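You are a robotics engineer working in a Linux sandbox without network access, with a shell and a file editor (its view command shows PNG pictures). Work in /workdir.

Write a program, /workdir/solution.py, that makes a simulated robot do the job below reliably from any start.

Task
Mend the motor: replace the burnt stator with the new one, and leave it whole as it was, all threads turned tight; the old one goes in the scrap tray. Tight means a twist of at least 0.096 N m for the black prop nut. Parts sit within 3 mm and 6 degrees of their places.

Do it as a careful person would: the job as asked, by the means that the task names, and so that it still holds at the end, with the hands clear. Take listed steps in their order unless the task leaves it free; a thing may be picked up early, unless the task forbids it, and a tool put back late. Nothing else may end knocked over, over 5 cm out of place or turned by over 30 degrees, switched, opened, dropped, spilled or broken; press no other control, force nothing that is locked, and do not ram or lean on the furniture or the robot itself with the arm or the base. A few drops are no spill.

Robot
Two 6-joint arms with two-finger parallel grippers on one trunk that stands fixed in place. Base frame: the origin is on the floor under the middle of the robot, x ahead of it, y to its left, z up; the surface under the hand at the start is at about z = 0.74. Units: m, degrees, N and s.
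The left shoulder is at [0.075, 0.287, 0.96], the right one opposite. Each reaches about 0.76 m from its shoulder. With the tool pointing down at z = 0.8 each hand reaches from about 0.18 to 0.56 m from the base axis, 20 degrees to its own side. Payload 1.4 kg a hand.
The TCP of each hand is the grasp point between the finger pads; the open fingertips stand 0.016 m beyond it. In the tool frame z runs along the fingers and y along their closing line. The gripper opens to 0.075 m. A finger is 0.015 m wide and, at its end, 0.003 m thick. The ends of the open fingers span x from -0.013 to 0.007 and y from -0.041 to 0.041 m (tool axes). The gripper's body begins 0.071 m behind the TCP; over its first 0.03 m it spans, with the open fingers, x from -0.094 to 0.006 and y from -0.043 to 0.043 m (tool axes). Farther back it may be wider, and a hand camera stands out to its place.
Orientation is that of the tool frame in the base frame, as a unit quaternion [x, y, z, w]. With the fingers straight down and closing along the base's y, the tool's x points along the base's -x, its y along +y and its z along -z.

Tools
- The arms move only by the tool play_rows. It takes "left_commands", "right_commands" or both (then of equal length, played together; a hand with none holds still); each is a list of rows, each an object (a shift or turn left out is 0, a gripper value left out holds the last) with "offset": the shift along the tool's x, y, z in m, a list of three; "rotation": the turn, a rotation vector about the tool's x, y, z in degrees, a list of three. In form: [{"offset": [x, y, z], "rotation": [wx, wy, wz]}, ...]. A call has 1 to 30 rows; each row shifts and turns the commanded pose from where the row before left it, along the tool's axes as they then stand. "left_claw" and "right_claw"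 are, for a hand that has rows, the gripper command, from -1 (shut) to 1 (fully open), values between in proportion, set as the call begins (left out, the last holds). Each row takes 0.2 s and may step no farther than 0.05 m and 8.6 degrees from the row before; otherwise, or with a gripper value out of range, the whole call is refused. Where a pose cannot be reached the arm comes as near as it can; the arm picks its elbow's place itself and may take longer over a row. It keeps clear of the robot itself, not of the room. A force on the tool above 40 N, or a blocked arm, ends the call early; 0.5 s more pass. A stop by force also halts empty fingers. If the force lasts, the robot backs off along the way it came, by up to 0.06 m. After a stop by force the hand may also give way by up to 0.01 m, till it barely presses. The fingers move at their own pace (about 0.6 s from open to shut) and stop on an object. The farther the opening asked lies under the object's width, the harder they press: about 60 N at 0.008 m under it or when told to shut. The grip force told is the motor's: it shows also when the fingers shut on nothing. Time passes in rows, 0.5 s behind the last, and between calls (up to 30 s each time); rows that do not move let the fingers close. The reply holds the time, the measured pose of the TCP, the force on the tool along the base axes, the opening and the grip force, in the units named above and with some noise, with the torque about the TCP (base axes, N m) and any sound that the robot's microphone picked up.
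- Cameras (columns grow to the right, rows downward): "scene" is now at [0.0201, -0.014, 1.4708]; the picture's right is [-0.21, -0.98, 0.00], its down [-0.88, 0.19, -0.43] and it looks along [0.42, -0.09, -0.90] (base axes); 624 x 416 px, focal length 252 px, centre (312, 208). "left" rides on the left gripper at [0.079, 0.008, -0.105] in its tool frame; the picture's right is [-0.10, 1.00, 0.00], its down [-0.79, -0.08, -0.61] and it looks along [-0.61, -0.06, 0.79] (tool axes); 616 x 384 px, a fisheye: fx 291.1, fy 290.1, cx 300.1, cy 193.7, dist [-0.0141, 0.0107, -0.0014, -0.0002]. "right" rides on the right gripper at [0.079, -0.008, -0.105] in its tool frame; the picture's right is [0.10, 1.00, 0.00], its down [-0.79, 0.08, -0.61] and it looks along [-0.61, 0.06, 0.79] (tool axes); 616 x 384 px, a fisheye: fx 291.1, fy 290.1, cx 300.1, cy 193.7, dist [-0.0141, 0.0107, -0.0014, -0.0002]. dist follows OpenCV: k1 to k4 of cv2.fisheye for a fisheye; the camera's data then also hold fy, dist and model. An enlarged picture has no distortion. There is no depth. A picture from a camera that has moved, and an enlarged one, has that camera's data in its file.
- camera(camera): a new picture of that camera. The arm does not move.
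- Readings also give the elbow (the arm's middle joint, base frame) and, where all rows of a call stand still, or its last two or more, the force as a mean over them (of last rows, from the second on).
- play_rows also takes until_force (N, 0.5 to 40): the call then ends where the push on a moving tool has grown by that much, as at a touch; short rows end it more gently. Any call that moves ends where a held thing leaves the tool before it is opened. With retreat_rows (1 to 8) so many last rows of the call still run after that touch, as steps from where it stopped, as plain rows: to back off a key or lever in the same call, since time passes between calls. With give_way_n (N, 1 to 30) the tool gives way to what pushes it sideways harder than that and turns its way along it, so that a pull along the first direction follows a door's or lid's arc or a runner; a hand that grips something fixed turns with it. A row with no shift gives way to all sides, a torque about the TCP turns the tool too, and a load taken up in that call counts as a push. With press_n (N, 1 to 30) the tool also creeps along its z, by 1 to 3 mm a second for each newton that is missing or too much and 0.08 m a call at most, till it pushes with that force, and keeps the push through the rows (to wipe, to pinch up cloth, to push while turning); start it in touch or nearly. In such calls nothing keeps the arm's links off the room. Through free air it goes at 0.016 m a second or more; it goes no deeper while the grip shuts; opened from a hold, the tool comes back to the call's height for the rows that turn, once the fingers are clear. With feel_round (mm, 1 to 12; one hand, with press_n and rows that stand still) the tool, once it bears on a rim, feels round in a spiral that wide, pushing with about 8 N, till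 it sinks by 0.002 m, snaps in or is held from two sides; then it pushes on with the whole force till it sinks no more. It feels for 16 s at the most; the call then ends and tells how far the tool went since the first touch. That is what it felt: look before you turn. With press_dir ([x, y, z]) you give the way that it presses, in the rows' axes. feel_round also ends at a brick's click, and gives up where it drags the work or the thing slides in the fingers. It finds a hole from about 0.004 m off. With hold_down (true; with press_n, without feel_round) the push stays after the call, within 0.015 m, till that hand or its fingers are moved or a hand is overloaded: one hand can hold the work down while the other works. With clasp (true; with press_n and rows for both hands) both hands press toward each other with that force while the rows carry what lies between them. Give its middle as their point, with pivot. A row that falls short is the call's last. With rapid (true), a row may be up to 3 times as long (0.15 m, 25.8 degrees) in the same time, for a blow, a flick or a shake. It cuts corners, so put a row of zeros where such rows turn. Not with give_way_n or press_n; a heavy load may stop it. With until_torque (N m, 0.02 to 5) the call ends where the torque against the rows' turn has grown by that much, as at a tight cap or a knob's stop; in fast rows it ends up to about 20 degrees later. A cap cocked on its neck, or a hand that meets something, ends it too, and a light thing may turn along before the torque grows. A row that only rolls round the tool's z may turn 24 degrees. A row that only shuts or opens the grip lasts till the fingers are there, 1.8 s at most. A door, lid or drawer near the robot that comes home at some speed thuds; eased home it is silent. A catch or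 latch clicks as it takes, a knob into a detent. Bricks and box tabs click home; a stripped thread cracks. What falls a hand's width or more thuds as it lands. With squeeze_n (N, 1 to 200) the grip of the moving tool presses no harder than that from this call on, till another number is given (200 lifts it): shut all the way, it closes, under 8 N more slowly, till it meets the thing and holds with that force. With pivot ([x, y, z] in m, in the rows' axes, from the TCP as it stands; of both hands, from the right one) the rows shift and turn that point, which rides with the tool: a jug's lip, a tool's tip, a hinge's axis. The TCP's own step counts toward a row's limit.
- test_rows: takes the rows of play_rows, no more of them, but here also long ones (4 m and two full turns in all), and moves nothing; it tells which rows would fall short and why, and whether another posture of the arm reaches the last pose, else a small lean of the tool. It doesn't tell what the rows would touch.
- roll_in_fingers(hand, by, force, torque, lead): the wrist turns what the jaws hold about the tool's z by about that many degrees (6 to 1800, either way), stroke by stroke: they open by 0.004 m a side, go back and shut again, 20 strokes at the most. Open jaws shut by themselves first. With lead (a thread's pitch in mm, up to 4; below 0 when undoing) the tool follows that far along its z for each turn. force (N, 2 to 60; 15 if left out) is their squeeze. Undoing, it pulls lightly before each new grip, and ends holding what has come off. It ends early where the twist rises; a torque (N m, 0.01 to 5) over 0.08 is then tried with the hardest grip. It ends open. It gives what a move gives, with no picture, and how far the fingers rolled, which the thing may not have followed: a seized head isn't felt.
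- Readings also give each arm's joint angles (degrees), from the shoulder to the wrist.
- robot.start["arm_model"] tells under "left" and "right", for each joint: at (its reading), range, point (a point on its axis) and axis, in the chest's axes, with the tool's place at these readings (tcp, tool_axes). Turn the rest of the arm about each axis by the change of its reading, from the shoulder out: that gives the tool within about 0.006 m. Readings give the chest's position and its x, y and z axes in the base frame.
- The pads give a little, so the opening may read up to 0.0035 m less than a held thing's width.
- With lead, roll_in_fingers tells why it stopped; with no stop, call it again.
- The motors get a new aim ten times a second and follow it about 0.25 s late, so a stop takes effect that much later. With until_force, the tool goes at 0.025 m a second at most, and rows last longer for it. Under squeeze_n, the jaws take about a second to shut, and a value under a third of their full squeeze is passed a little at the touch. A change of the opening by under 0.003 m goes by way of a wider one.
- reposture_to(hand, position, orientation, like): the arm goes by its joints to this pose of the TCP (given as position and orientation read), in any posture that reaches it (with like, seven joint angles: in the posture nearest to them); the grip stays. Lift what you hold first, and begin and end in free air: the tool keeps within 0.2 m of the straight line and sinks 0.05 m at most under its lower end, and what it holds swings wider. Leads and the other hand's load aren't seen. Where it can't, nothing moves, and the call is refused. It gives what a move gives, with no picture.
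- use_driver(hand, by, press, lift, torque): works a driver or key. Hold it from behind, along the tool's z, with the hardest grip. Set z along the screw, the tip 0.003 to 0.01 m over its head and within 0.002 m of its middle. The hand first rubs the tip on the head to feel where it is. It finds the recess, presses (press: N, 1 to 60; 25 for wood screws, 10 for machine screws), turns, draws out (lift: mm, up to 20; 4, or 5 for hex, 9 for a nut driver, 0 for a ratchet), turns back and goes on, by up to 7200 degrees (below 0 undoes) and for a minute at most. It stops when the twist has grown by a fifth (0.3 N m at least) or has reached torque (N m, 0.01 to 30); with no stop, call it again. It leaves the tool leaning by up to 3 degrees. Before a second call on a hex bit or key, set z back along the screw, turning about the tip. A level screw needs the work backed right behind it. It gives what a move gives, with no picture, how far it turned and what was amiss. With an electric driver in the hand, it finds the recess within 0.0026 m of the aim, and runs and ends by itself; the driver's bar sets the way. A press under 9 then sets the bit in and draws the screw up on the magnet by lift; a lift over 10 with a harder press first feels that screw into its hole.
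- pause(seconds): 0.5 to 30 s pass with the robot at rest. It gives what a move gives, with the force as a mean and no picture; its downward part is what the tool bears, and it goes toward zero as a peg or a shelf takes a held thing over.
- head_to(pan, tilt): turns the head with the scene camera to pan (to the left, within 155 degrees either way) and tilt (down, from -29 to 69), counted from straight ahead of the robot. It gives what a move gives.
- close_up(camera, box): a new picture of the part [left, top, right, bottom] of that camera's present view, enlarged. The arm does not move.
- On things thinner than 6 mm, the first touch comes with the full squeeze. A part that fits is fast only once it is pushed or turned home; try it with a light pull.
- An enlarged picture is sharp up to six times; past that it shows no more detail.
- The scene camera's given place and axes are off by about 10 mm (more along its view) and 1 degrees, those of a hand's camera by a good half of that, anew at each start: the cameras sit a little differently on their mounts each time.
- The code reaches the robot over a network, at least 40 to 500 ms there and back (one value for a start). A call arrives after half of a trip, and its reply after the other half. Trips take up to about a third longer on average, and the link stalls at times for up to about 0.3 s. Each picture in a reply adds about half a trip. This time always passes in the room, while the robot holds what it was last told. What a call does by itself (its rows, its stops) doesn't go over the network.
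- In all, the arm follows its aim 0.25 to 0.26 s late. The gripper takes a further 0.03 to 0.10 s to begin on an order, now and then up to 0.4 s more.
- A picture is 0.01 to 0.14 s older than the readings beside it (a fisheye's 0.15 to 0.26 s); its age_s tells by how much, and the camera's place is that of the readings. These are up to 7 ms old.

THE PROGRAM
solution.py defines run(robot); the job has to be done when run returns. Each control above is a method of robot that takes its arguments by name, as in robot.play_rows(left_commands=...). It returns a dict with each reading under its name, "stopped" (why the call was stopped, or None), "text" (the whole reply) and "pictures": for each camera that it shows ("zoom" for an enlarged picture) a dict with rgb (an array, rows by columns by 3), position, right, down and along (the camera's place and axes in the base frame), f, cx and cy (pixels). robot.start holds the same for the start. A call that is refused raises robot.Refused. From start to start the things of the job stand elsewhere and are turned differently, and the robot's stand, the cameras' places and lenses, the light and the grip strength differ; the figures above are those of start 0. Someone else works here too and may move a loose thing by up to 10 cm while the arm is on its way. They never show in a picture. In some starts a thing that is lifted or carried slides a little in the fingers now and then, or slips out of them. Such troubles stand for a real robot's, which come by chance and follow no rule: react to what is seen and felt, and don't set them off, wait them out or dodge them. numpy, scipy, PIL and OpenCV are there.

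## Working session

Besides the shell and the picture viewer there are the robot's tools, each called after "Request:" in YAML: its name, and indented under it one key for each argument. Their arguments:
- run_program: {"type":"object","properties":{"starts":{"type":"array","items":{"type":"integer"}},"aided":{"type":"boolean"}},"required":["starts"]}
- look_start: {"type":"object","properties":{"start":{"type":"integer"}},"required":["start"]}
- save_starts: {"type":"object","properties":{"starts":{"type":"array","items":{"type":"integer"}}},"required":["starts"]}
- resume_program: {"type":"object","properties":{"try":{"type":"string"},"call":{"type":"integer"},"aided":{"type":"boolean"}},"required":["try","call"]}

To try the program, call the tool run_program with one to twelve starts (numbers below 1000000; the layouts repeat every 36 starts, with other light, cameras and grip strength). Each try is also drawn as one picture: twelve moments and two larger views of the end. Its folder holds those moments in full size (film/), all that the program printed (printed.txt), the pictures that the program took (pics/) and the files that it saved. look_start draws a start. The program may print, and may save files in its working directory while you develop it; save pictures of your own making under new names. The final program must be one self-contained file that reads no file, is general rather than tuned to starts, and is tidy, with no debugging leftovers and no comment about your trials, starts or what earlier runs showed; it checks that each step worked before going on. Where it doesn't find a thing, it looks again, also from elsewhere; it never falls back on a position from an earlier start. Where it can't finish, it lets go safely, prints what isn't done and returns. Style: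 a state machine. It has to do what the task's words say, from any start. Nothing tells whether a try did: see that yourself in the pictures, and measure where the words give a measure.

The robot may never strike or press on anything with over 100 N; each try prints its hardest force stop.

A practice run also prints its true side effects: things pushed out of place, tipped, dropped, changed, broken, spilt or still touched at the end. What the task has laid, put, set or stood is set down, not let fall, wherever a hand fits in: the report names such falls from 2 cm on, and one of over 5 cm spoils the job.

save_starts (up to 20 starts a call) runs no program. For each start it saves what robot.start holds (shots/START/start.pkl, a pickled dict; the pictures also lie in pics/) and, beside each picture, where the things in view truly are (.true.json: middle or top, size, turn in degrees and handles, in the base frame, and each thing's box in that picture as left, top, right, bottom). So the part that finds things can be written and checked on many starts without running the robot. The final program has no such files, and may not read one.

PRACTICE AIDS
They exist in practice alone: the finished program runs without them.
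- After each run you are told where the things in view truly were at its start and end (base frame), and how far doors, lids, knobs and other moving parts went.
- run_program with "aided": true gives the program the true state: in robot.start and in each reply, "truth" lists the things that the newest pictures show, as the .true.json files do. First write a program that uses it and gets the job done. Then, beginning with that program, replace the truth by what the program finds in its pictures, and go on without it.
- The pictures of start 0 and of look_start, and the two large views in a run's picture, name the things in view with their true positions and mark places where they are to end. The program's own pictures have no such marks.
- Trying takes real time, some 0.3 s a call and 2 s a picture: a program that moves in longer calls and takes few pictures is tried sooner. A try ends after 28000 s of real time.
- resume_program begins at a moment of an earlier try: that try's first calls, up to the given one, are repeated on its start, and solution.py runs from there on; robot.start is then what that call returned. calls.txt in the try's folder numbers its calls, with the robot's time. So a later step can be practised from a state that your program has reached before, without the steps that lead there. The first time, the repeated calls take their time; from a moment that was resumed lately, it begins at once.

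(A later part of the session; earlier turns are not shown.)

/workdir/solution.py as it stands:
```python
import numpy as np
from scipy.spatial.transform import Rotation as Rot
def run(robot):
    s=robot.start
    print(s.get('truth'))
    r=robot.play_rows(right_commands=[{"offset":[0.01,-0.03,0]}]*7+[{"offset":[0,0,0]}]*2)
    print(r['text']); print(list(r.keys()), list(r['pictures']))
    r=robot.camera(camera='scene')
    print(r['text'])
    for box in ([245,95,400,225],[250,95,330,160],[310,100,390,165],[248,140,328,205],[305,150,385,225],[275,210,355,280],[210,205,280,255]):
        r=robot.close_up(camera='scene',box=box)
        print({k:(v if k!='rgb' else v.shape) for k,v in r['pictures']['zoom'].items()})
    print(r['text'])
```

Request:
run_program:
  starts: [2]
  aided: true

```text
start 2: the program ran to its end; ended at 6 s after 9 calls; force stops 0; side effects: none; picture: runs/003_start2/film.png
truly, at the start (base frame, m): motor test stand middle [0.346, -0.154, 0.798], turned -146.0 degrees; stator middle [0.533, 0.093, 0.748], turned -51.0 degrees; motor bell middle [0.346, -0.154, 0.805], turned -146.0 degrees; long propeller middle [0.346, -0.154, 0.821], turned -56.0 degrees; orange collar middle [0.346, -0.154, 0.83], turned -146.0 degrees; black prop nut middle [0.346, -0.154, 0.841], turned -146.0 degrees; red spinner middle [0.346, -0.154, 0.858], turned -146.0 degrees; burnt stator middle [0.346, -0.154, 0.794], turned -146.0 degrees; scrap top [0.474, -0.011, 0.744], turned -100.0 degrees; red motor arm middle [0.34, -0.47, 0.76], turned -45.0 degrees; motor leaflet middle [0.602, -0.252, 0.873], turned -142.0 degrees; silver motor arm middle [0.296, -0.514, 0.76], turned -45.0 degrees; scrap tray middle [0.474,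 -0.011, 0.752], turned -100.0 degrees; silver motor arm middle [0.252, -0.557, 0.76], turned -45.0 degrees; blue flight controller middle [0.438, -0.577, 0.744], turned -135.0 degrees; red motor arm middle [0.208, -0.601, 0.76], turned -45.0 degrees
truly, at the end (base frame, m): motor test stand middle [0.346, -0.154, 0.798], turned -146.0 degrees; stator middle [0.533, 0.093, 0.748], turned -51.0 degrees; motor bell middle [0.346, -0.154, 0.805], turned -146.0 degrees; long propeller middle [0.346, -0.154, 0.821], turned -56.0 degrees; orange collar middle [0.346, -0.154, 0.83], turned -146.0 degrees; black prop nut middle [0.346, -0.154, 0.841], turned -146.0 degrees; red spinner middle [0.346, -0.154, 0.858], turned -146.0 degrees; burnt stator middle [0.346, -0.154, 0.794], turned -146.0 degrees; scrap top [0.474, -0.011, 0.744], turned -100.0 degrees; silver motor arm middle [0.252, -0.557, 0.76], turned -45.0 degrees; silver motor arm middle [0.296, -0.514, 0.76], turned -45.0 degrees; red motor arm middle [0.208, -0.601, 0.76], turned -45.0 degrees; red motor arm middle [0.34, -0.47, 0.76], turned -45.0 degrees; green canopy middle [0.389, -0.641, 0.75], turned -135.0 degrees; blue flight controller middle [0.438, -0.577, 0.744], turned -135.0 degrees; green power board middle [0.329, -0.701, 0.748], turned -135.0 degrees
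[0.0, 0.0001, 0.9601]
chest axes: [[1.0, 0.0, 0.0], [0.0, 1.0, 0.0], [0.0, 0.0, 1.0]]
head pan, tilt: [-22.7, 55.3]
['stopped', 'text', 't', 'left_position', 'left_orientation', 'left_contact_force', 'left_mean force', 'left_wrist_torque', 'left_gripper_width', 'left_gripper_force', 'left_joint angles', 'left_elbow', 'right_position', 'right_orientation', 'right_contact_force', 'right_mean force', 'right_wrist_torque', 'right_gripper_width', 'right_gripper_force', 'right_joint angles', 'right_elbow', "right joints allow a turn about the tool's z of", 'chest position', 'chest axes', 'head pan, tilt', 'truth', 'pictures'] []
taken
{'position': array([ 0.0282, -0.0311,  1.4829]), 'right': array([-0.3865, -0.9223,  0.    ]), 'down': array([-0.7578,  0.3176, -0.57  ]), 'along': array([ 0.5257, -0.2203, -0.8217]), 'f': 796.8, 'cx': 278.4, 'cy': 361.6, 'age_s': 0.032, 'rgb': (416, 624, 3)}
{'position': array([ 0.0282, -0.0311,  1.4829]), 'right': array([-0.3865, -0.9223,  0.    ]), 'down': array([-0.7578,  0.3176, -0.57  ]), 'along': array([ 0.5257, -0.2203, -0.8217]), 'f': 1593.6, 'cx': 452.8, 'cy': 723.2, 'age_s': 0.017, 'rgb': (416, 624, 3)}
{'position': array([ 0.0282, -0.0311,  1.4829]), 'right': array([-0.3865, -0.9223,  0.    ]), 'down': array([-0.7578,  0.3176, -0.57  ]), 'along': array([ 0.5257, -0.2203, -0.8217]), 'f': 1593.6, 'cx': 68.8, 'cy': 691.2, 'age_s': 0.024, 'rgb': (416, 624, 3)}
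{'position': array([ 0.0282, -0.0311,  1.4829]), 'right': array([-0.3865, -0.9223,  0.    ]), 'down': array([-0.7578,  0.3176, -0.57  ]), 'along': array([ 0.5257, -0.2203, -0.8217]), 'f': 1593.6, 'cx': 465.6, 'cy': 435.2, 'age_s': 0.022, 'rgb': (416, 624, 3)}
{'position': array([ 0.0282, -0.0311,  1.4829]), 'right': array([-0.3865, -0.9223,  0.    ]), 'down': array([-0.7578,  0.3176, -0.57  ]), 'along': array([ 0.5257, -0.2203, -0.8217]), 'f': 1381.2, 'cx': 129.0, 'cy': 321.7, 'age_s': 0.043, 'rgb': (416, 624, 3)}
{'position': array([ 0.0282, -0.0311,  1.4829]), 'right': array([-0.3865, -0.9223,  0.    ]), 'down': array([-0.7578,  0.3176, -0.57  ]), 'along': array([ 0.5257, -0.2203, -0.8217]), 'f': 1479.8, 'cx': 294.2, 'cy': -11.9, 'age_s': 0.017, 'rgb': (416, 624, 3)}
{'position': array([ 0.0282, -0.0311,  1.4829]), 'right': array([-0.3865, -0.9223,  0.    ]), 'down': array([-0.7578,  0.3176, -0.57  ]), 'along': array([ 0.5257, -0.2203, -0.8217]), 'f': 2071.7, 'cx': 869.4, 'cy': 25.0, 'age_s': 0.038, 'rgb': (416, 624, 3)}
8.32 times; it has an f, cx and cy of its own
```

```bash
cd /workdir; ls -R runs | head -60; cat runs/003_start2/printed.txt | cut -c1-1500; cat runs/003_start2/calls.txt; cat > dev/mont.py <<'E'
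import sys
from PIL import Image, ImageDraw
def mont(files,out,cols=3,scale=1):
    ims=[Image.open(f).convert('RGB') for f in files]
    w=int(max(i.width for i in ims)*scale);h=int(max(i.height for i in ims)*scale)
    M=Image.new('RGB',(w*min(cols,len(ims)),h*((len(ims)+cols-1)//cols)))
    for k,(i,f) in enumerate(zip(ims,files)):
        if scale!=1:i=i.resize((int(i.width*scale),int(i.height*scale)),Image.LANCZOS)
        ImageDraw.Draw(i).text((2,2),'/'.join(f.split('/')[-3::2]),fill=(255,255,0))
        M.paste(i,(w*(k%cols),h*(k//cols)))
    M.save(out)
if __name__=='__main__':
    mont(sys.argv[3:],'/tmp/m.png',int(sys.argv[1]),float(sys.argv[2]))
E
python3 dev/mont.py 3 1 runs/003_start2/pics/*zoom*.png
```

```text
runs:
003_start2

runs/003_start2:
calls.txt
film
film.png
pics
printed.txt
solution.py

runs/003_start2/film:
00_0s.png
01_0s.png
02_0s.png
03_3s.png
04_3s.png
05_3s.png
06_3s.png
07_3s.png
08_3s.png
09_6s.png
10_6s.png
11_6s.png

runs/003_start2/pics:
000_left.json
000_left.png
000_right.json
000_right.png
000_scene.json
000_scene.png
002_scene.json
002_scene.png
003_zoom.json
003_zoom.png
004_zoom.json
004_zoom.png
005_zoom.json
005_zoom.png
006_zoom.json
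006_zoom.png
007_zoom.json
007_zoom.png
008_zoom.json
008_zoom.png
009_zoom.json
009_zoom.png
[{'name': 'motor test stand', 'centre': [0.346, -0.154, 0.798], 'size': [0.13, 0.1, 0.116], 'yaw': -146.0, 'tilt': 0, 'foot_top_z': [0.74, 0.856]}, {'name': 'stator', 'centre': [0.533, 0.093, 0.748], 'size': [0.035, 0.035, 0.016], 'yaw': -51.0, 'tilt': 0, 'foot_top_z': [0.74, 0.756]}, {'name': 'motor bell', 'centre': [0.346, -0.154, 0.805], 'size': [0.042, 0.042, 0.022], 'yaw': -146.0, 'tilt': 0, 'foot_top_z': [0.794, 0.816]}, {'name': 'long propeller', 'centre': [0.346, -0.154, 0.821], 'size': [0.025, 0.23, 0.01], 'yaw': -56.0, 'tilt': 0, 'foot_top_z': [0.816, 0.826]}, {'name': 'orange collar', 'centre': [0.346, -0.154, 0.83], 'size': [0.019, 0.019, 0.009], 'yaw': -146.0, 'tilt': 0, 'foot_top_z': [0.826, 0.835]}, {'name': 'black prop nut', 'centre': [0.346, -0.154, 0.841], 'size': [0.024, 0.024, 0.012], 'yaw': -146.0, 'tilt': 0, 'foot_top_z': [0.835, 0.847]}, {'name': 'red spinner', 'centre': [0.346, -0.154, 0.858], 'size': [0.018, 0.018, 0.02], 'yaw': -146.0, 'tilt': 0, 'foot_top_z': [0.848, 0.868]}, {'name': 'burnt stator', 'centre': [0.346, -0.154, 0.794], 'size': [0.035, 0.035, 0.016], 'yaw': -146.0, 'tilt': 0, 'foot_top_z': [0.786, 0.802]}, {'name': 'scrap', 'top': [0.474, -0.011, 0.744], 'size': [0.09, 0.09], 'yaw': -100.0}, {'name': 'red motor arm', 'centre': [0.34, -0.47, 0.76], 'size': [0.121, 0.03, 0.041], 'yaw': -45.0, 'tilt': 0, 'foot_top_z': [0.74, 0.781]}, {'name': 'motor leaflet', 'centre': [0.602, -0.252, 0.873], 'size': [0.42, 0.193, 0.265], 'yaw': -142.0, '
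t: 2.5
left_position: [0.3087, 0.2984, 1.0108]
left_orientation: [0.005, 1.0, -0.004, 0.004]
left_contact_force: [0.3, 0.0, 0.2]
left_mean force: [-0.16, -0.16, 0.0]
left_wrist_torque: [0.01, 0.0, 0.02]
left_gripper_width: 0.0751
left_gripper_force: 0.1
left_joint angles: [0.1, 4.4, 0.0, 92.9, 82.2, 89.5, -0.5]
left_elbow: [0.1001, 0.3, 1.2232]
right_position: [0.2271, -0.4743, 1.0099]
right_orientation: [0.0, 1.0, -0.002, 0.0]
right_contact_force: [-0.8, 0.9, -0.7]
right_mean force: [-0.91, 0.53, -0.66]
right_wrist_torque: [0.01, 0.03, -0.02]
right_gripper_width: 0.0751
right_gripper_force: 0.0
right_joint angles: [-39.5, 0.5, 0.0, 97.3, 82.0, 90.2, -39.4]
right_elbow: [0.0769, -0.3139, 1.2238]
right joints allow a turn about the tool's z of: [170.0, -80.0]
chest position: [0.0, 0.0001, 0.9601]
chest axes: [[1.0, 0.0, 0.0], [0.0, 1.0, 0.0], [0.0, 0.0, 1.0]]
head pan, tilt: [-22.7, 55.3]
['stopped', 'text', 't', 'left_position', 'left_orientation', 'left_contact_force', 'left_mean force', 'left_wrist_torque', 'left_gripper_width', 'left_gripper_force', 'left_joint angles', 'left_elbow', 'right_position', 'right_orientation', 'right_contact_force', 'right_mean force', 'right_wrist_torque', 'right_gripper_width', 'right_gripper_force', 'right_joint angles', 'right_elbow', "right joints allow a turn about the tool's z of", 'chest position', 'chest axes', 'head pan, tilt', 'truth', 'pictures'] []
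taken
{'position': array([ 0.0282, -0.0311,  1.4829]), 'right': array([-0.3865, -0.9223,  0.    ]), 'down': array([-0.7578,  0.3176, -0.57  ]), 'along': array([ 0.5257, -0.2203, -0.8217]), 'f': 796.8, 'cx': 278.4, 'cy': 361.6, 'age_s': 0.032, 'rgb': (416, 624, 3)}
{'position': array([ 0.0282, -0.0311,  1.4829]), 'right': array([-0.3865, -0.9223,  0.    ]), 'down': array([-0.7578,  0.3176, -0.57  ]), 'along': array([ 0.5257, -0.2203, -0.8217]), 'f': 1593.6, 'cx': 452.8, 'cy': 723.2, 'age_s': 0.017, 'rgb': (416, 624, 3)}
{'position': array([ 0.0282, -0.0311,  1.4829]), 'right': array([-0.3865, -0.9223,  0.    ]), 'down': array([-0.7578,  0.3176, -0.57  ]), 'along': array([ 0.5257, -0.2203, -0.8217]), 'f': 1593.6, 'cx': 68.8, 'cy': 691.2, 'age_s': 0.024, 'rgb': (416, 624, 3)}
{'position': array([ 0.0282, -0.0311,  1.4829]), 'right': array([-0.3865, -0.9223,  0.    ]), 'down': array([-0.7578,  0.3176, -0.57  ]), 'along': array([ 0.5257, -0.2203, -0.8217]), 'f': 1593.6, 'cx': 465.6, 'cy': 435.2, 'age_s': 0.022, 'rgb': (416, 624, 3)}
{'position': array([ 0.0282, -0.0311,  1.4829]), 'right': array([-0.3865, -0.9223,  0.    ]), 'down': array([-0.7578,  0.3176, -0.57  ]), 'along': array([ 0.5257, -0.2203, -0.8217]), 'f': 1381.2, 'cx': 129.0, 'cy': 321.7, 'age_s': 0.043, 'rgb': (416, 624, 3)}
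{'position': array([ 0.0282, -0.0311,  1.4829]), 'right': array([-0.3865, -0.9223,  0.    ]), 'down': array([-0.7578,  0.3176, -0.57  ]), 'along': array([ 0.5257, -0.2203, -0.8217]), 'f': 1479.8, 'cx': 294.2, 'cy': -11.9, 'age_s': 0.017, 'rgb': (416, 624, 3)}
{'position': array([ 0.0282, -0.0311,  1.4829]), 'right': array([-0.3865, -0.9223,  0.    ]), 'down': array([-0.7578,  0.3176, -0.57  ]), 'along': array([ 0.5257, -0.2203, -0.8217]), 'f': 2071.7, 'cx': 869.4, 'cy': 25.0, 'age_s': 0.038, 'rgb': (416, 624, 3)}
8.32 times; it has an f, cx and cy of its own
1 2.5 s play_rows
2 2.8 s camera
3 3.3 s close_up
4 3.7 s close_up
5 4.2 s close_up
6 4.7 s close_up
7 5.1 s close_up
8 5.5 s close_up
9 6.0 s close_up
```

View /tmp/m.png

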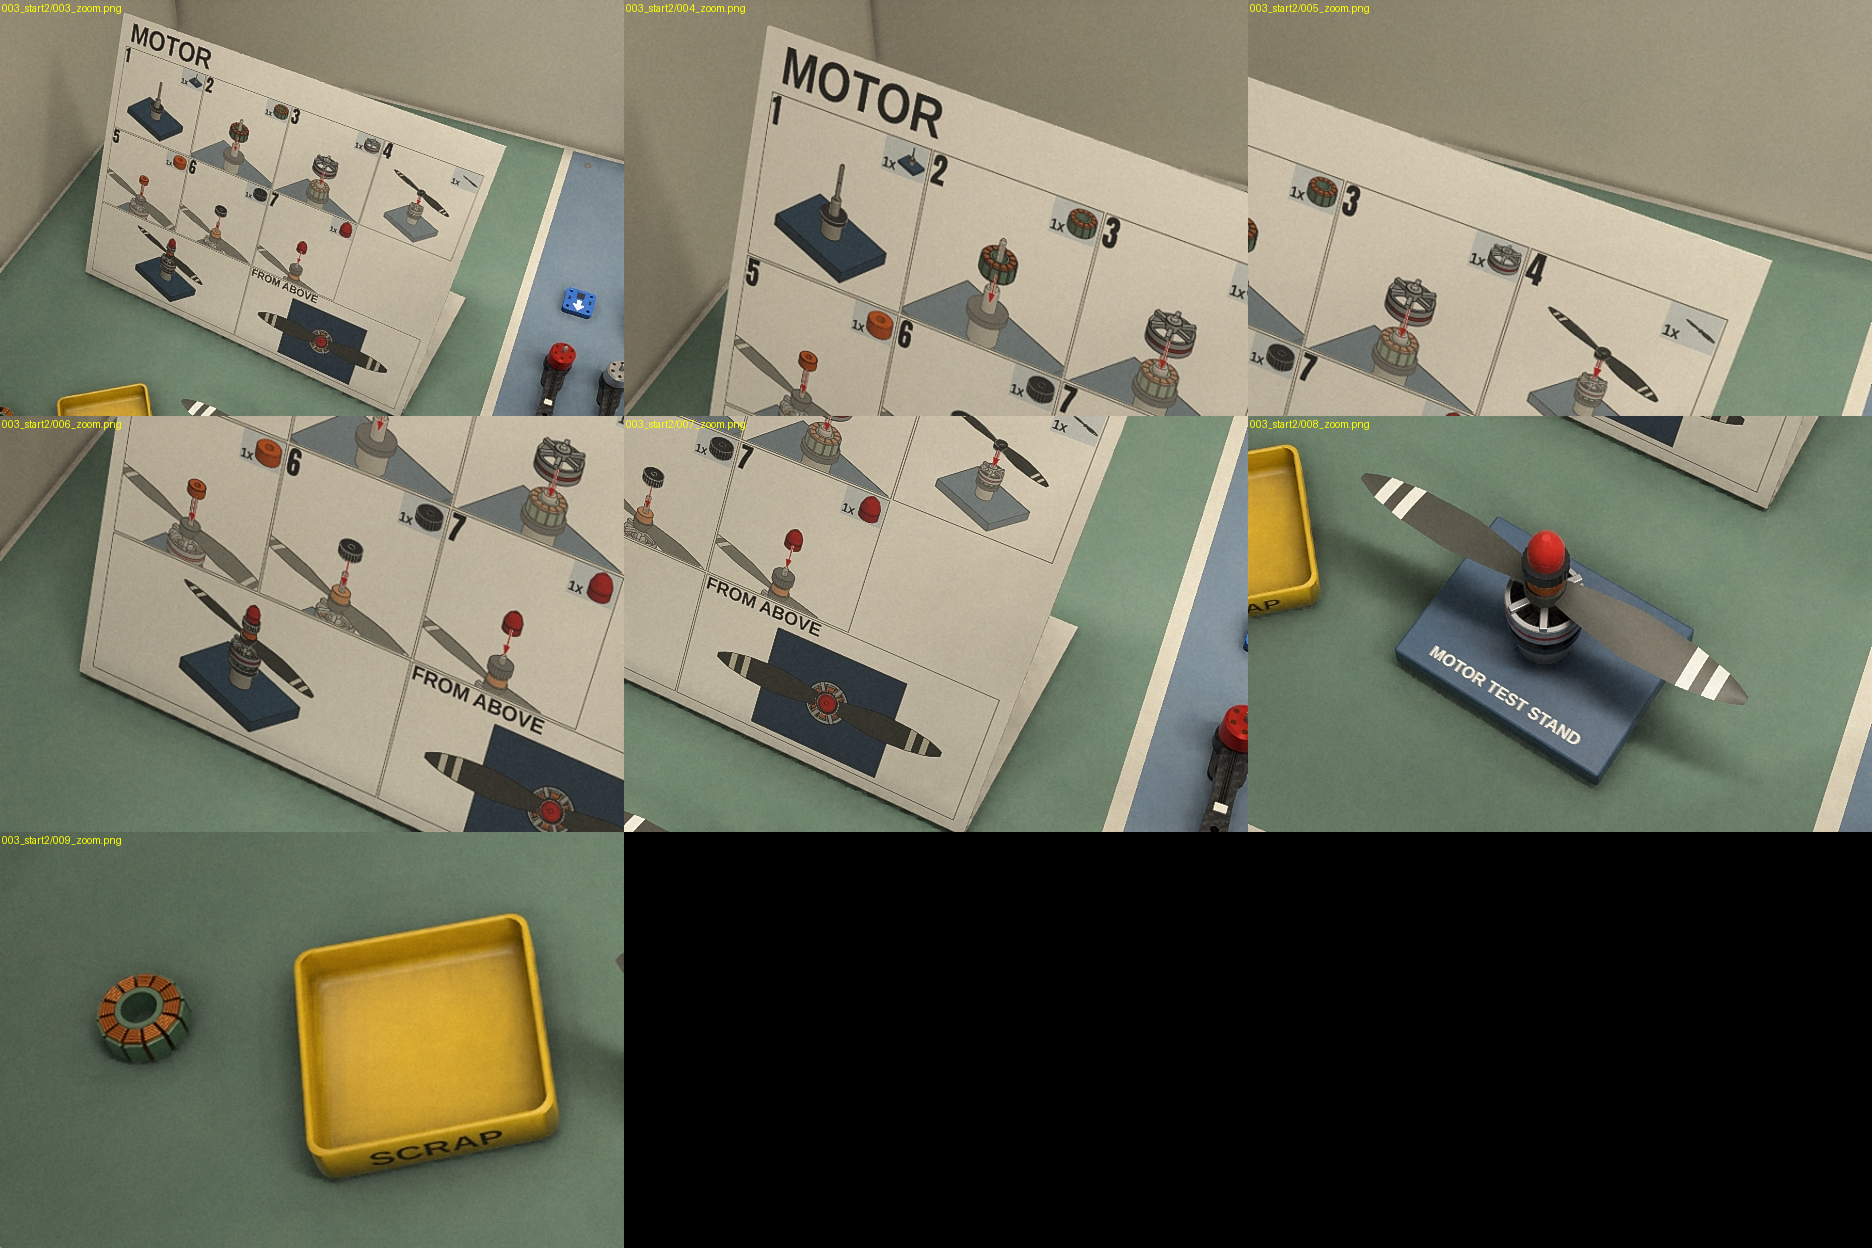

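```bash
cd /workdir; cat > dev/base0.py <<'E'
import numpy as np, pickle, time, os
from scipy.spatial.transform import Rotation as Rot
np.set_printoptions(precision=4,suppress=True,linewidth=200)
def down(yaw):
    return Rot.from_euler('z',yaw,degrees=True).as_matrix()@np.diag([-1.,1,-1])
class Arm:
    def __init__(s,robot,side,st):
        s.robot=robot;s.side=side;s.st=st
        s.cp,s.cR=s.p.copy(),s.R.copy()
    @property
    def r(s): return s.st['r']
    @property
    def p(s): return np.array(s.r[s.side+'_position'])
    @property
    def R(s): return Rot.from_quat(s.r[s.side+'_orientation']).as_matrix()
    def show(s,tag=''):
        r=s.r;h=s.side
        print(tag,'t',r['t'],'p',s.p,'err',(s.p-s.cp)*1000,'rot',Rot.from_matrix(s.R@s.cR.T).as_rotvec(degrees=True).round(2),'F',r[h+'_contact_force'],'T',r[h+'_wrist_torque'],'w',r[h+'_gripper_width'],r[h+'_gripper_force'],'q',r[h+'_joint angles'],r['stopped'])
    def move(s,p=None,R=None,step=0.03,still=1,claw=None,**kw):
        p=s.cp if p is None else np.array(p,float); R=s.cR if R is None else R
        rv=Rot.from_matrix(s.cR.T@R).as_rotvec(degrees=True)
        n=max(1,int(np.ceil(max(np.linalg.norm(p-s.cp)/step,np.linalg.norm(rv)/8))))
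        n=min(n,30-still)
        rows=[];Rc=s.cR
        for i in range(n):
            rows.append({'offset':list(map(float,Rc.T@(p-s.cp)/n)),'rotation':list(map(float,rv/n))})
            Rc=Rc@Rot.from_rotvec(rv/n,degrees=True).as_matrix()
        rows+=[{'offset':[0,0,0]}]*still
        kw[s.side+'_commands']=rows
        if claw is not None: kw[s.side+'_claw']=claw
        s.st['r']=s.robot.play_rows(**kw)
        s.cp,s.cR=p.copy(),R.copy()
        return s.r
def truth(r):
    return {t['name']:t for t in r.get('truth',[])}
E
cat dev/base0.py - > solution.py <<'E'
def run(robot):
    st={'r':robot.start}
    print(os.getcwd())
    A=Arm(robot,'right',st)
    T=truth(robot.start); c=np.array(T['red spinner']['centre'])
    A.move([c[0],c[1],0.95],down(20)); A.show('above')
    for i in range(3): A.move(); A.show('still')
    robot.camera(camera='right')
    for d in ([1,0,0],[-1,0,0],[0,1,0],[0,-1,0],[0,0,1],[0,0,-1]):
        for i in range(7):
            A.move(A.cp+np.array(d)*0.001,still=0); A.show(str(d))
    A.move([c[0],c[1],0.90]); A.show('low')
    robot.camera(camera='right')
    r=robot.close_up(camera='right',box=[150,50,450,250])
    print({k:(v if k!='rgb' else v.shape) for k,v in r['pictures']['zoom'].items()})
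    r=robot.close_up(camera='right',box=[0,0,616,384])
    print({k:(v if k!='rgb' else v.shape) for k,v in r['pictures']['zoom'].items()})
    r=robot.close_up(camera='right',box=[230,60,390,160])
    print({k:(v if k!='rgb' else v.shape) for k,v in r['pictures']['zoom'].items()})
    robot.camera(camera='scene')
    r=robot.close_up(camera='scene',box=[260,180,380,280])
    A.move(claw=-1,still=4); A.show('shut')
    r=robot.camera(camera='right')
    print({k:(v if k!='rgb' else v.shape) for k,v in r['pictures']['right'].items()})
    r=robot.close_up(camera='right',box=[220,130,380,230])
    print(r['text'])
E
```

```text
(no output)
```

Request:
run_program:
  starts: [2]
  aided: true

```text
start 2: the program ran to its end; ended at 55 s after 57 calls; force stops 0; side effects: none; picture: runs/004_start2/film.png
truly, at the start (base frame, m): motor test stand middle [0.346, -0.154, 0.798], turned -146.0 degrees; stator middle [0.533, 0.093, 0.748], turned -51.0 degrees; motor bell middle [0.346, -0.154, 0.805], turned -146.0 degrees; long propeller middle [0.346, -0.154, 0.821], turned -56.0 degrees; orange collar middle [0.346, -0.154, 0.83], turned -146.0 degrees; black prop nut middle [0.346, -0.154, 0.841], turned -146.0 degrees; red spinner middle [0.346, -0.154, 0.858], turned -146.0 degrees; burnt stator middle [0.346, -0.154, 0.794], turned -146.0 degrees; scrap top [0.474, -0.011, 0.744], turned -100.0 degrees; red motor arm middle [0.34, -0.47, 0.76], turned -45.0 degrees; motor leaflet middle [0.602, -0.252, 0.873], turned -142.0 degrees; silver motor arm middle [0.296, -0.514, 0.76], turned -45.0 degrees; scrap tray middle [0.474, -0.011, 0.752], turned -100.0 degrees; silver motor arm middle [0.252, -0.557, 0.76], turned -45.0 degrees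; blue flight controller middle [0.438, -0.577, 0.744], turned -135.0 degrees; red motor arm middle [0.208, -0.601, 0.76], turned -45.0 degrees
truly, at the end (base frame, m): motor test stand middle [0.346, -0.154, 0.798], turned -146.0 degrees; stator middle [0.533, 0.093, 0.748], turned -51.0 degrees; motor bell middle [0.346, -0.154, 0.805], turned -146.0 degrees; long propeller middle [0.346, -0.154, 0.821], turned -56.0 degrees; orange collar middle [0.346, -0.154, 0.83], turned -146.0 degrees; black prop nut middle [0.346, -0.154, 0.841], turned -146.0 degrees; red spinner middle [0.346, -0.154, 0.858], turned -146.0 degrees; burnt stator middle [0.346, -0.154, 0.794], turned -146.0 degrees; scrap top [0.474, -0.011, 0.744], turned -100.0 degrees; scrap tray middle [0.474, -0.011, 0.752], turned -100.0 degrees; motor leaflet middle [0.602, -0.252, 0.873], turned -142.0 degrees; red motor arm middle [0.34, -0.47, 0.76], turned -45.0 degrees; silver motor arm middle [0.296, -0.514, 0.76], turned -45.0 degrees
1, 6.5] None
[0, 0, -1] t 44.2 p [ 0.3452 -0.1531  0.9534] err [-0.8  0.9 -0.6] rot [-0.13  0.09 -0.08] F [1.7, 1.2, 1.2] T [0.02, -0.01, 0.0] w 0.0751 0.1 q [26.4, 20.6, 0.0, 86.2, 73.3, 90.1, 6.5] None
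[0, 0, -1] t 45.2 p [ 0.3443 -0.1537  0.9525] err [-1.7  0.3 -0.5] rot [-0.15  0.21 -0.08] F [2.1, 1.6, 0.0] T [-0.05, 0.02, 0.04] w 0.0751 0.1 q [26.4, 20.6, 0.0, 86.5, 73.3, 90.1, 6.5] None
[0, 0, -1] t 46.2 p [ 0.3442 -0.1535  0.9524] err [-1.8  0.5  0.4] rot [-0.15  0.21 -0.08] F [0.9, 0.1, 0.4] T [0.0, 0.05, 0.01] w 0.0751 0.1 q [26.4, 20.6, 0.0, 86.5, 73.3, 90.1, 6.5] None
[0, 0, -1] t 47.2 p [ 0.3448 -0.1538  0.9518] err [-1.2  0.2  0.8] rot [-0.15  0.21 -0.19] F [-0.1, 0.4, 1.0] T [-0.03, 0.01, 0.0] w 0.0751 0.1 q [26.3, 20.6, 0.0, 86.6, 73.1, 90.1, 6.5] None
[0, 0, -1] t 48.2 p [ 0.3439 -0.154   0.9503] err [-2.1  0.   0.3] rot [-0.15  0.21 -0.19] F [1.1, 1.2, 0.8] T [0.01, 0.02, -0.03] w 0.0751 0.0 q [26.3, 20.6, 0.0, 86.9, 72.8, 90.1, 6.5] None
low t 49.6 p [ 0.3441 -0.1537  0.9024] err [-1.9  0.3  2.4] rot [-0.15  0.21 -0.19] F [0.5, 0.0, 0.1] T [-0.02, 0.01, -0.01] w 0.0751 0.0 q [26.4, 22.2, 0.0, 95.8, 62.2, 90.1, 6.6] None
{'position': array([ 0.2729, -0.1871,  1.0072]), 'right': array([-0.4304,  0.9026, -0.0014]), 'down': array([0.7137, 0.3413, 0.6116]), 'along': array([ 0.5526,  0.2622, -0.7911]), 'f': 489.1, 'cx': 308.1, 'cy': 402.8, 'age_s': 0.216, 'rgb': (616, 616, 3)}
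{'position': array([ 0.2729, -0.1871,  1.0072]), 'right': array([-0.4305,  0.9026, -0.0015]), 'down': array([0.7138, 0.3413, 0.6116]), 'along': array([ 0.5525,  0.2622, -0.7912]), 'f': 143.6, 'cx': 307.8, 'cy': 307.8, 'age_s': 0.213, 'rgb': (616, 616, 3)}
{'position': array([ 0.2729, -0.1871,  1.0072]), 'right': array([-0.4305,  0.9026, -0.0015]), 'down': array([0.7139, 0.3414, 0.6115]), 'along': array([ 0.5524,  0.2622, -0.7912]), 'f': 1005.7, 'cx': 267.6, 'cy': 626.4, 'age_s': 0.201, 'rgb': (616, 616, 3)}
shut t 54.5 p [ 0.3456 -0.1531  0.9013] err [-0.4  0.9  1.3] rot [-0.15  0.21 -0.19] F [-1.5, -0.2, -1.3] T [-0.01, 0.0, -0.08] w 0.0 41.7 q [26.4, 22.6, 0.0, 95.5, 62.1, 90.1, 6.6] None
{'position': array([ 0.2739, -0.1868,  1.0063]), 'right': array([-0.4297,  0.903 , -0.002 ]), 'down': array([0.7155, 0.3418, 0.6093]), 'along': array([ 0.5509,  0.2604, -0.793 ]), 'f': 291.1, 'cx': 300.1, 'cy': 193.7, 'fy': 290.1, 'dist': array([-0.0141,  0.0107, -0.0014, -0.0002]), 'model': 'fisheye', 'age_s': 0.201, 'rgb': (384, 616, 3)}
3.68 times; it has an f, cx and cy of its own
```

```bash
cd /workdir; cut -c1-125 runs/004_start2/printed.txt | head -42; python3 dev/mont.py 3 1 $(ls runs/004_start2/pics/*.png | tail -9)
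```

```text
/workdir/runs/004_start2
above t 1.9 p [ 0.3431 -0.1556  0.9501] err [-2.9 -1.6  0.1] rot [-0.17  0.32 -0.55] F [-1.1, -0.9, -0.1] T [0.0, 0.02, -0.01
still t 3.1 p [ 0.3432 -0.1555  0.95  ] err [-2.8 -1.5  0. ] rot [-0.15  0.21 -0.55] F [-2.1, -1.8, -0.4] T [-0.03, 0.04, -0.
still t 4.3 p [ 0.3433 -0.1555  0.9501] err [-2.7 -1.5  0.1] rot [-0.15  0.21 -0.55] F [-2.3, 0.0, -0.2] T [-0.03, 0.04, -0.0
still t 5.6 p [ 0.3433 -0.1554  0.9501] err [-2.7 -1.4  0.1] rot [-0.15  0.21 -0.55] F [-1.9, -1.5, 0.7] T [-0.03, 0.04, -0.0
[1, 0, 0] t 7.1 p [ 0.3443 -0.1548  0.9505] err [-2.7 -0.8  0.5] rot [-0.11 -0.02 -0.55] F [-1.4, -0.5, 0.2] T [-0.02, 0.02, 
[1, 0, 0] t 8.1 p [ 0.3454 -0.1543  0.9503] err [-2.6 -0.3  0.3] rot [-0.11 -0.02 -0.55] F [-0.9, -0.2, 0.3] T [0.0, 0.03, -0
[1, 0, 0] t 9.1 p [ 0.3466 -0.1542  0.9501] err [-2.4 -0.2  0.1] rot [-0.11 -0.02 -0.55] F [-2.0, -1.3, -1.0] T [-0.01, 0.07,
[1, 0, 0] t 10.1 p [ 0.3485 -0.1537  0.9507] err [-1.5  0.3  0.7] rot [-0.07 -0.25 -0.55] F [-1.9, -0.8, -1.0] T [0.02, 0.01,
[1, 0, 0] t 11.1 p [ 0.3507 -0.1528  0.9507] err [-0.3  1.2  0.7] rot [ 0.17 -0.32 -0.66] F [-1.7, -1.4, -1.3] T [0.0, 0.04, 
[1, 0, 0] t 12.1 p [ 0.3511 -0.1533  0.9504] err [-0.9  0.7  0.4] rot [ 0.17 -0.32 -0.55] F [-2.5, -0.1, -0.6] T [-0.01, -0.0
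[1, 0, 0] t 13.1 p [ 0.3528 -0.1527  0.9509] err [-0.2  1.3  0.9] rot [ 0.19 -0.43 -0.55] F [-1.7, -0.9, -0.4] T [0.0, 0.01, 
[-1, 0, 0] t 14.1 p [ 0.3527 -0.1522  0.9508] err [0.7 1.8 0.8] rot [ 0.19 -0.43 -0.55] F [0.0, -0.6, 1.0] T [0.02, 0.01, 0.0
[-1, 0, 0] t 15.1 p [ 0.3515 -0.1529  0.9497] err [ 0.5  1.1 -0.3] rot [-0.07 -0.25 -0.55] F [0.8, 0.2, 0.7] T [0.03, 0.0, 0.
[-1, 0, 0] t 16.1 p [ 0.3504 -0.1534  0.9488] err [ 0.4  0.6 -1.2] rot [-0.11 -0.02 -0.42] F [1.5, 0.2, 1.0] T [0.02, -0.03, 
[-1, 0, 0] t 17.1 p [ 0.3492 -0.1537  0.949 ] err [ 0.2  0.3 -1. ] rot [-0.11 -0.02 -0.42] F [2.2, 0.4, -0.1] T [-0.01, 0.01,
[-1, 0, 0] t 18.1 p [ 0.3481 -0.1539  0.9489] err [ 0.1  0.1 -1.1] rot [-0.13  0.09 -0.3 ] F [2.0, 0.7, 0.5] T [0.0, -0.04, -
[-1, 0, 0] t 19.2 p [ 0.3474 -0.1537  0.9488] err [ 0.4  0.3 -1.2] rot [-0.13  0.09 -0.19] F [1.8, 0.0, -0.4] T [0.01, 0.0, 0
[-1, 0, 0] t 20.1 p [ 0.3459 -0.1543  0.9491] err [-0.1 -0.3 -0.9] rot [-0.15  0.21 -0.19] F [2.7, 1.1, 1.1] T [-0.02, 0.01, 
[0, 1, 0] t 21.1 p [ 0.3458 -0.154   0.9491] err [-0.2 -1.  -0.9] rot [-0.15  0.21 -0.19] F [1.0, -0.6, -0.6] T [0.0, 0.01, 0
[0, 1, 0] t 22.1 p [ 0.3451 -0.1528  0.9491] err [-0.9 -0.8 -0.9] rot [-0.15  0.21  0.15] F [-0.3, -0.1, 0.1] T [-0.04, -0.02
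[0, 1, 0] t 23.1 p [ 0.3451 -0.1518  0.9494] err [-0.9 -0.8 -0.6] rot [-0.13  0.09  0.17] F [0.0, -0.8, -0.3] T [-0.05, 0.03,
[0, 1, 0] t 24.1 p [ 0.3452 -0.1517  0.9494] err [-0.8 -1.7 -0.6] rot [-0.13  0.09  0.17] F [-0.4, -1.0, -0.9] T [0.0, -0.01,
[0, 1, 0] t 25.1 p [ 0.3451 -0.1505  0.9496] err [-0.9 -1.5 -0.4] rot [-0.11 -0.02  0.39] F [-1.3, -0.7, -0.5] T [-0.01, 0.01
[0, 1, 0] t 26.1 p [ 0.3455 -0.1494  0.9501] err [-0.5 -1.4  0.1] rot [-0.09 -0.13  0.51] F [-1.4, -1.4, -1.1] T [-0.03, 0.0,
[0, 1, 0] t 27.1 p [ 0.346  -0.1476  0.9506] err [ 0.  -0.6  0.6] rot [-0.05 -0.36  0.62] F [-1.6, -0.5, 0.3] T [-0.03, 0.0, 
[0, -1, 0] t 28.3 p [ 0.3467 -0.1483  0.9509] err [ 0.7 -0.3  0.9] rot [ 0.04 -0.23  0.39] F [-1.4, -0.7, -0.3] T [0.02, -0.0
[0, -1, 0] t 29.3 p [ 0.3459 -0.1485  0.9501] err [-0.1  0.5  0.1] rot [-0.07 -0.25  0.39] F [1.1, 0.2, 0.2] T [-0.03, 0.03, 
[0, -1, 0] t 30.2 p [ 0.3461 -0.149   0.9502] err [0.1 1.  0.2] rot [-0.07 -0.25  0.28] F [0.5, 0.5, 0.6] T [0.02, 0.03, 0.01
[0, -1, 0] t 31.2 p [ 0.3457 -0.1507  0.9494] err [-0.3  0.3 -0.6] rot [-0.13  0.09  0.17] F [1.9, 0.9, 1.0] T [-0.02, -0.01,
[0, -1, 0] t 32.2 p [ 0.346  -0.1515  0.9494] err [ 0.   0.5 -0.6] rot [-0.13  0.09  0.04] F [1.5, -0.2, -0.2] T [0.03, -0.02
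[0, -1, 0] t 33.2 p [ 0.3462 -0.1523  0.9495] err [ 0.2  0.7 -0.5] rot [-0.13  0.09 -0.08] F [1.2, 0.6, 0.0] T [-0.04, 0.01, 
[0, -1, 0] t 34.2 p [ 0.3454 -0.1533  0.9494] err [-0.6  0.7 -0.6] rot [-0.13  0.09 -0.19] F [2.5, 1.2, 1.0] T [-0.01, -0.02,
[0, 0, 1] t 35.2 p [ 0.3458 -0.1532  0.9498] err [-0.2  0.8 -1.2] rot [-0.11 -0.02 -0.19] F [-0.6, -0.3, -0.6] T [0.0, -0.03,
[0, 0, 1] t 36.2 p [ 0.3459 -0.153   0.9499] err [-0.1  1.  -2.1] rot [-0.11 -0.02 -0.19] F [1.5, 0.6, -0.6] T [0.03, 0.01, 0
[0, 0, 1] t 37.3 p [ 0.3459 -0.153   0.9499] err [-0.1  1.  -3.1] rot [-0.11 -0.02 -0.19] F [0.5, 0.3, -1.5] T [0.02, -0.01, 
[0, 0, 1] t 38.2 p [ 0.3462 -0.1531  0.951 ] err [ 0.2  0.9 -3. ] rot [-0.09 -0.13 -0.19] F [0.2, 0.6, -1.1] T [0.0, 0.03, -0
[0, 0, 1] t 39.2 p [ 0.3467 -0.1529  0.9524] err [ 0.7  1.1 -2.6] rot [-0.09 -0.13 -0.19] F [-0.2, 0.1, -0.5] T [-0.03, 0.0, 
[0, 0, 1] t 40.2 p [ 0.3468 -0.1527  0.9534] err [ 0.8  1.3 -2.6] rot [-0.07 -0.25 -0.19] F [0.3, -0.2, -1.0] T [0.02, -0.04,
[0, 0, 1] t 41.2 p [ 0.3464 -0.1526  0.9541] err [ 0.4  1.4 -2.9] rot [-0.09 -0.13 -0.08] F [0.4, 0.7, -0.1] T [0.0, -0.03, -
[0, 0, -1] t 42.2 p [ 0.3463 -0.1531  0.9546] err [ 0.3  0.9 -1.4] rot [-0.07 -0.25 -0.19] F [1.3, 1.0, -0.4] T [-0.01, -0.03
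[0, 0, -1] t 43.2 p [ 0.3461 -0.1528  0.9546] err [ 0.1  1.2 -0.4] rot [-0.07 -0.25 -0.19] F [1.7, 0.7, 0.4] T [-0.01, -0.02,
```

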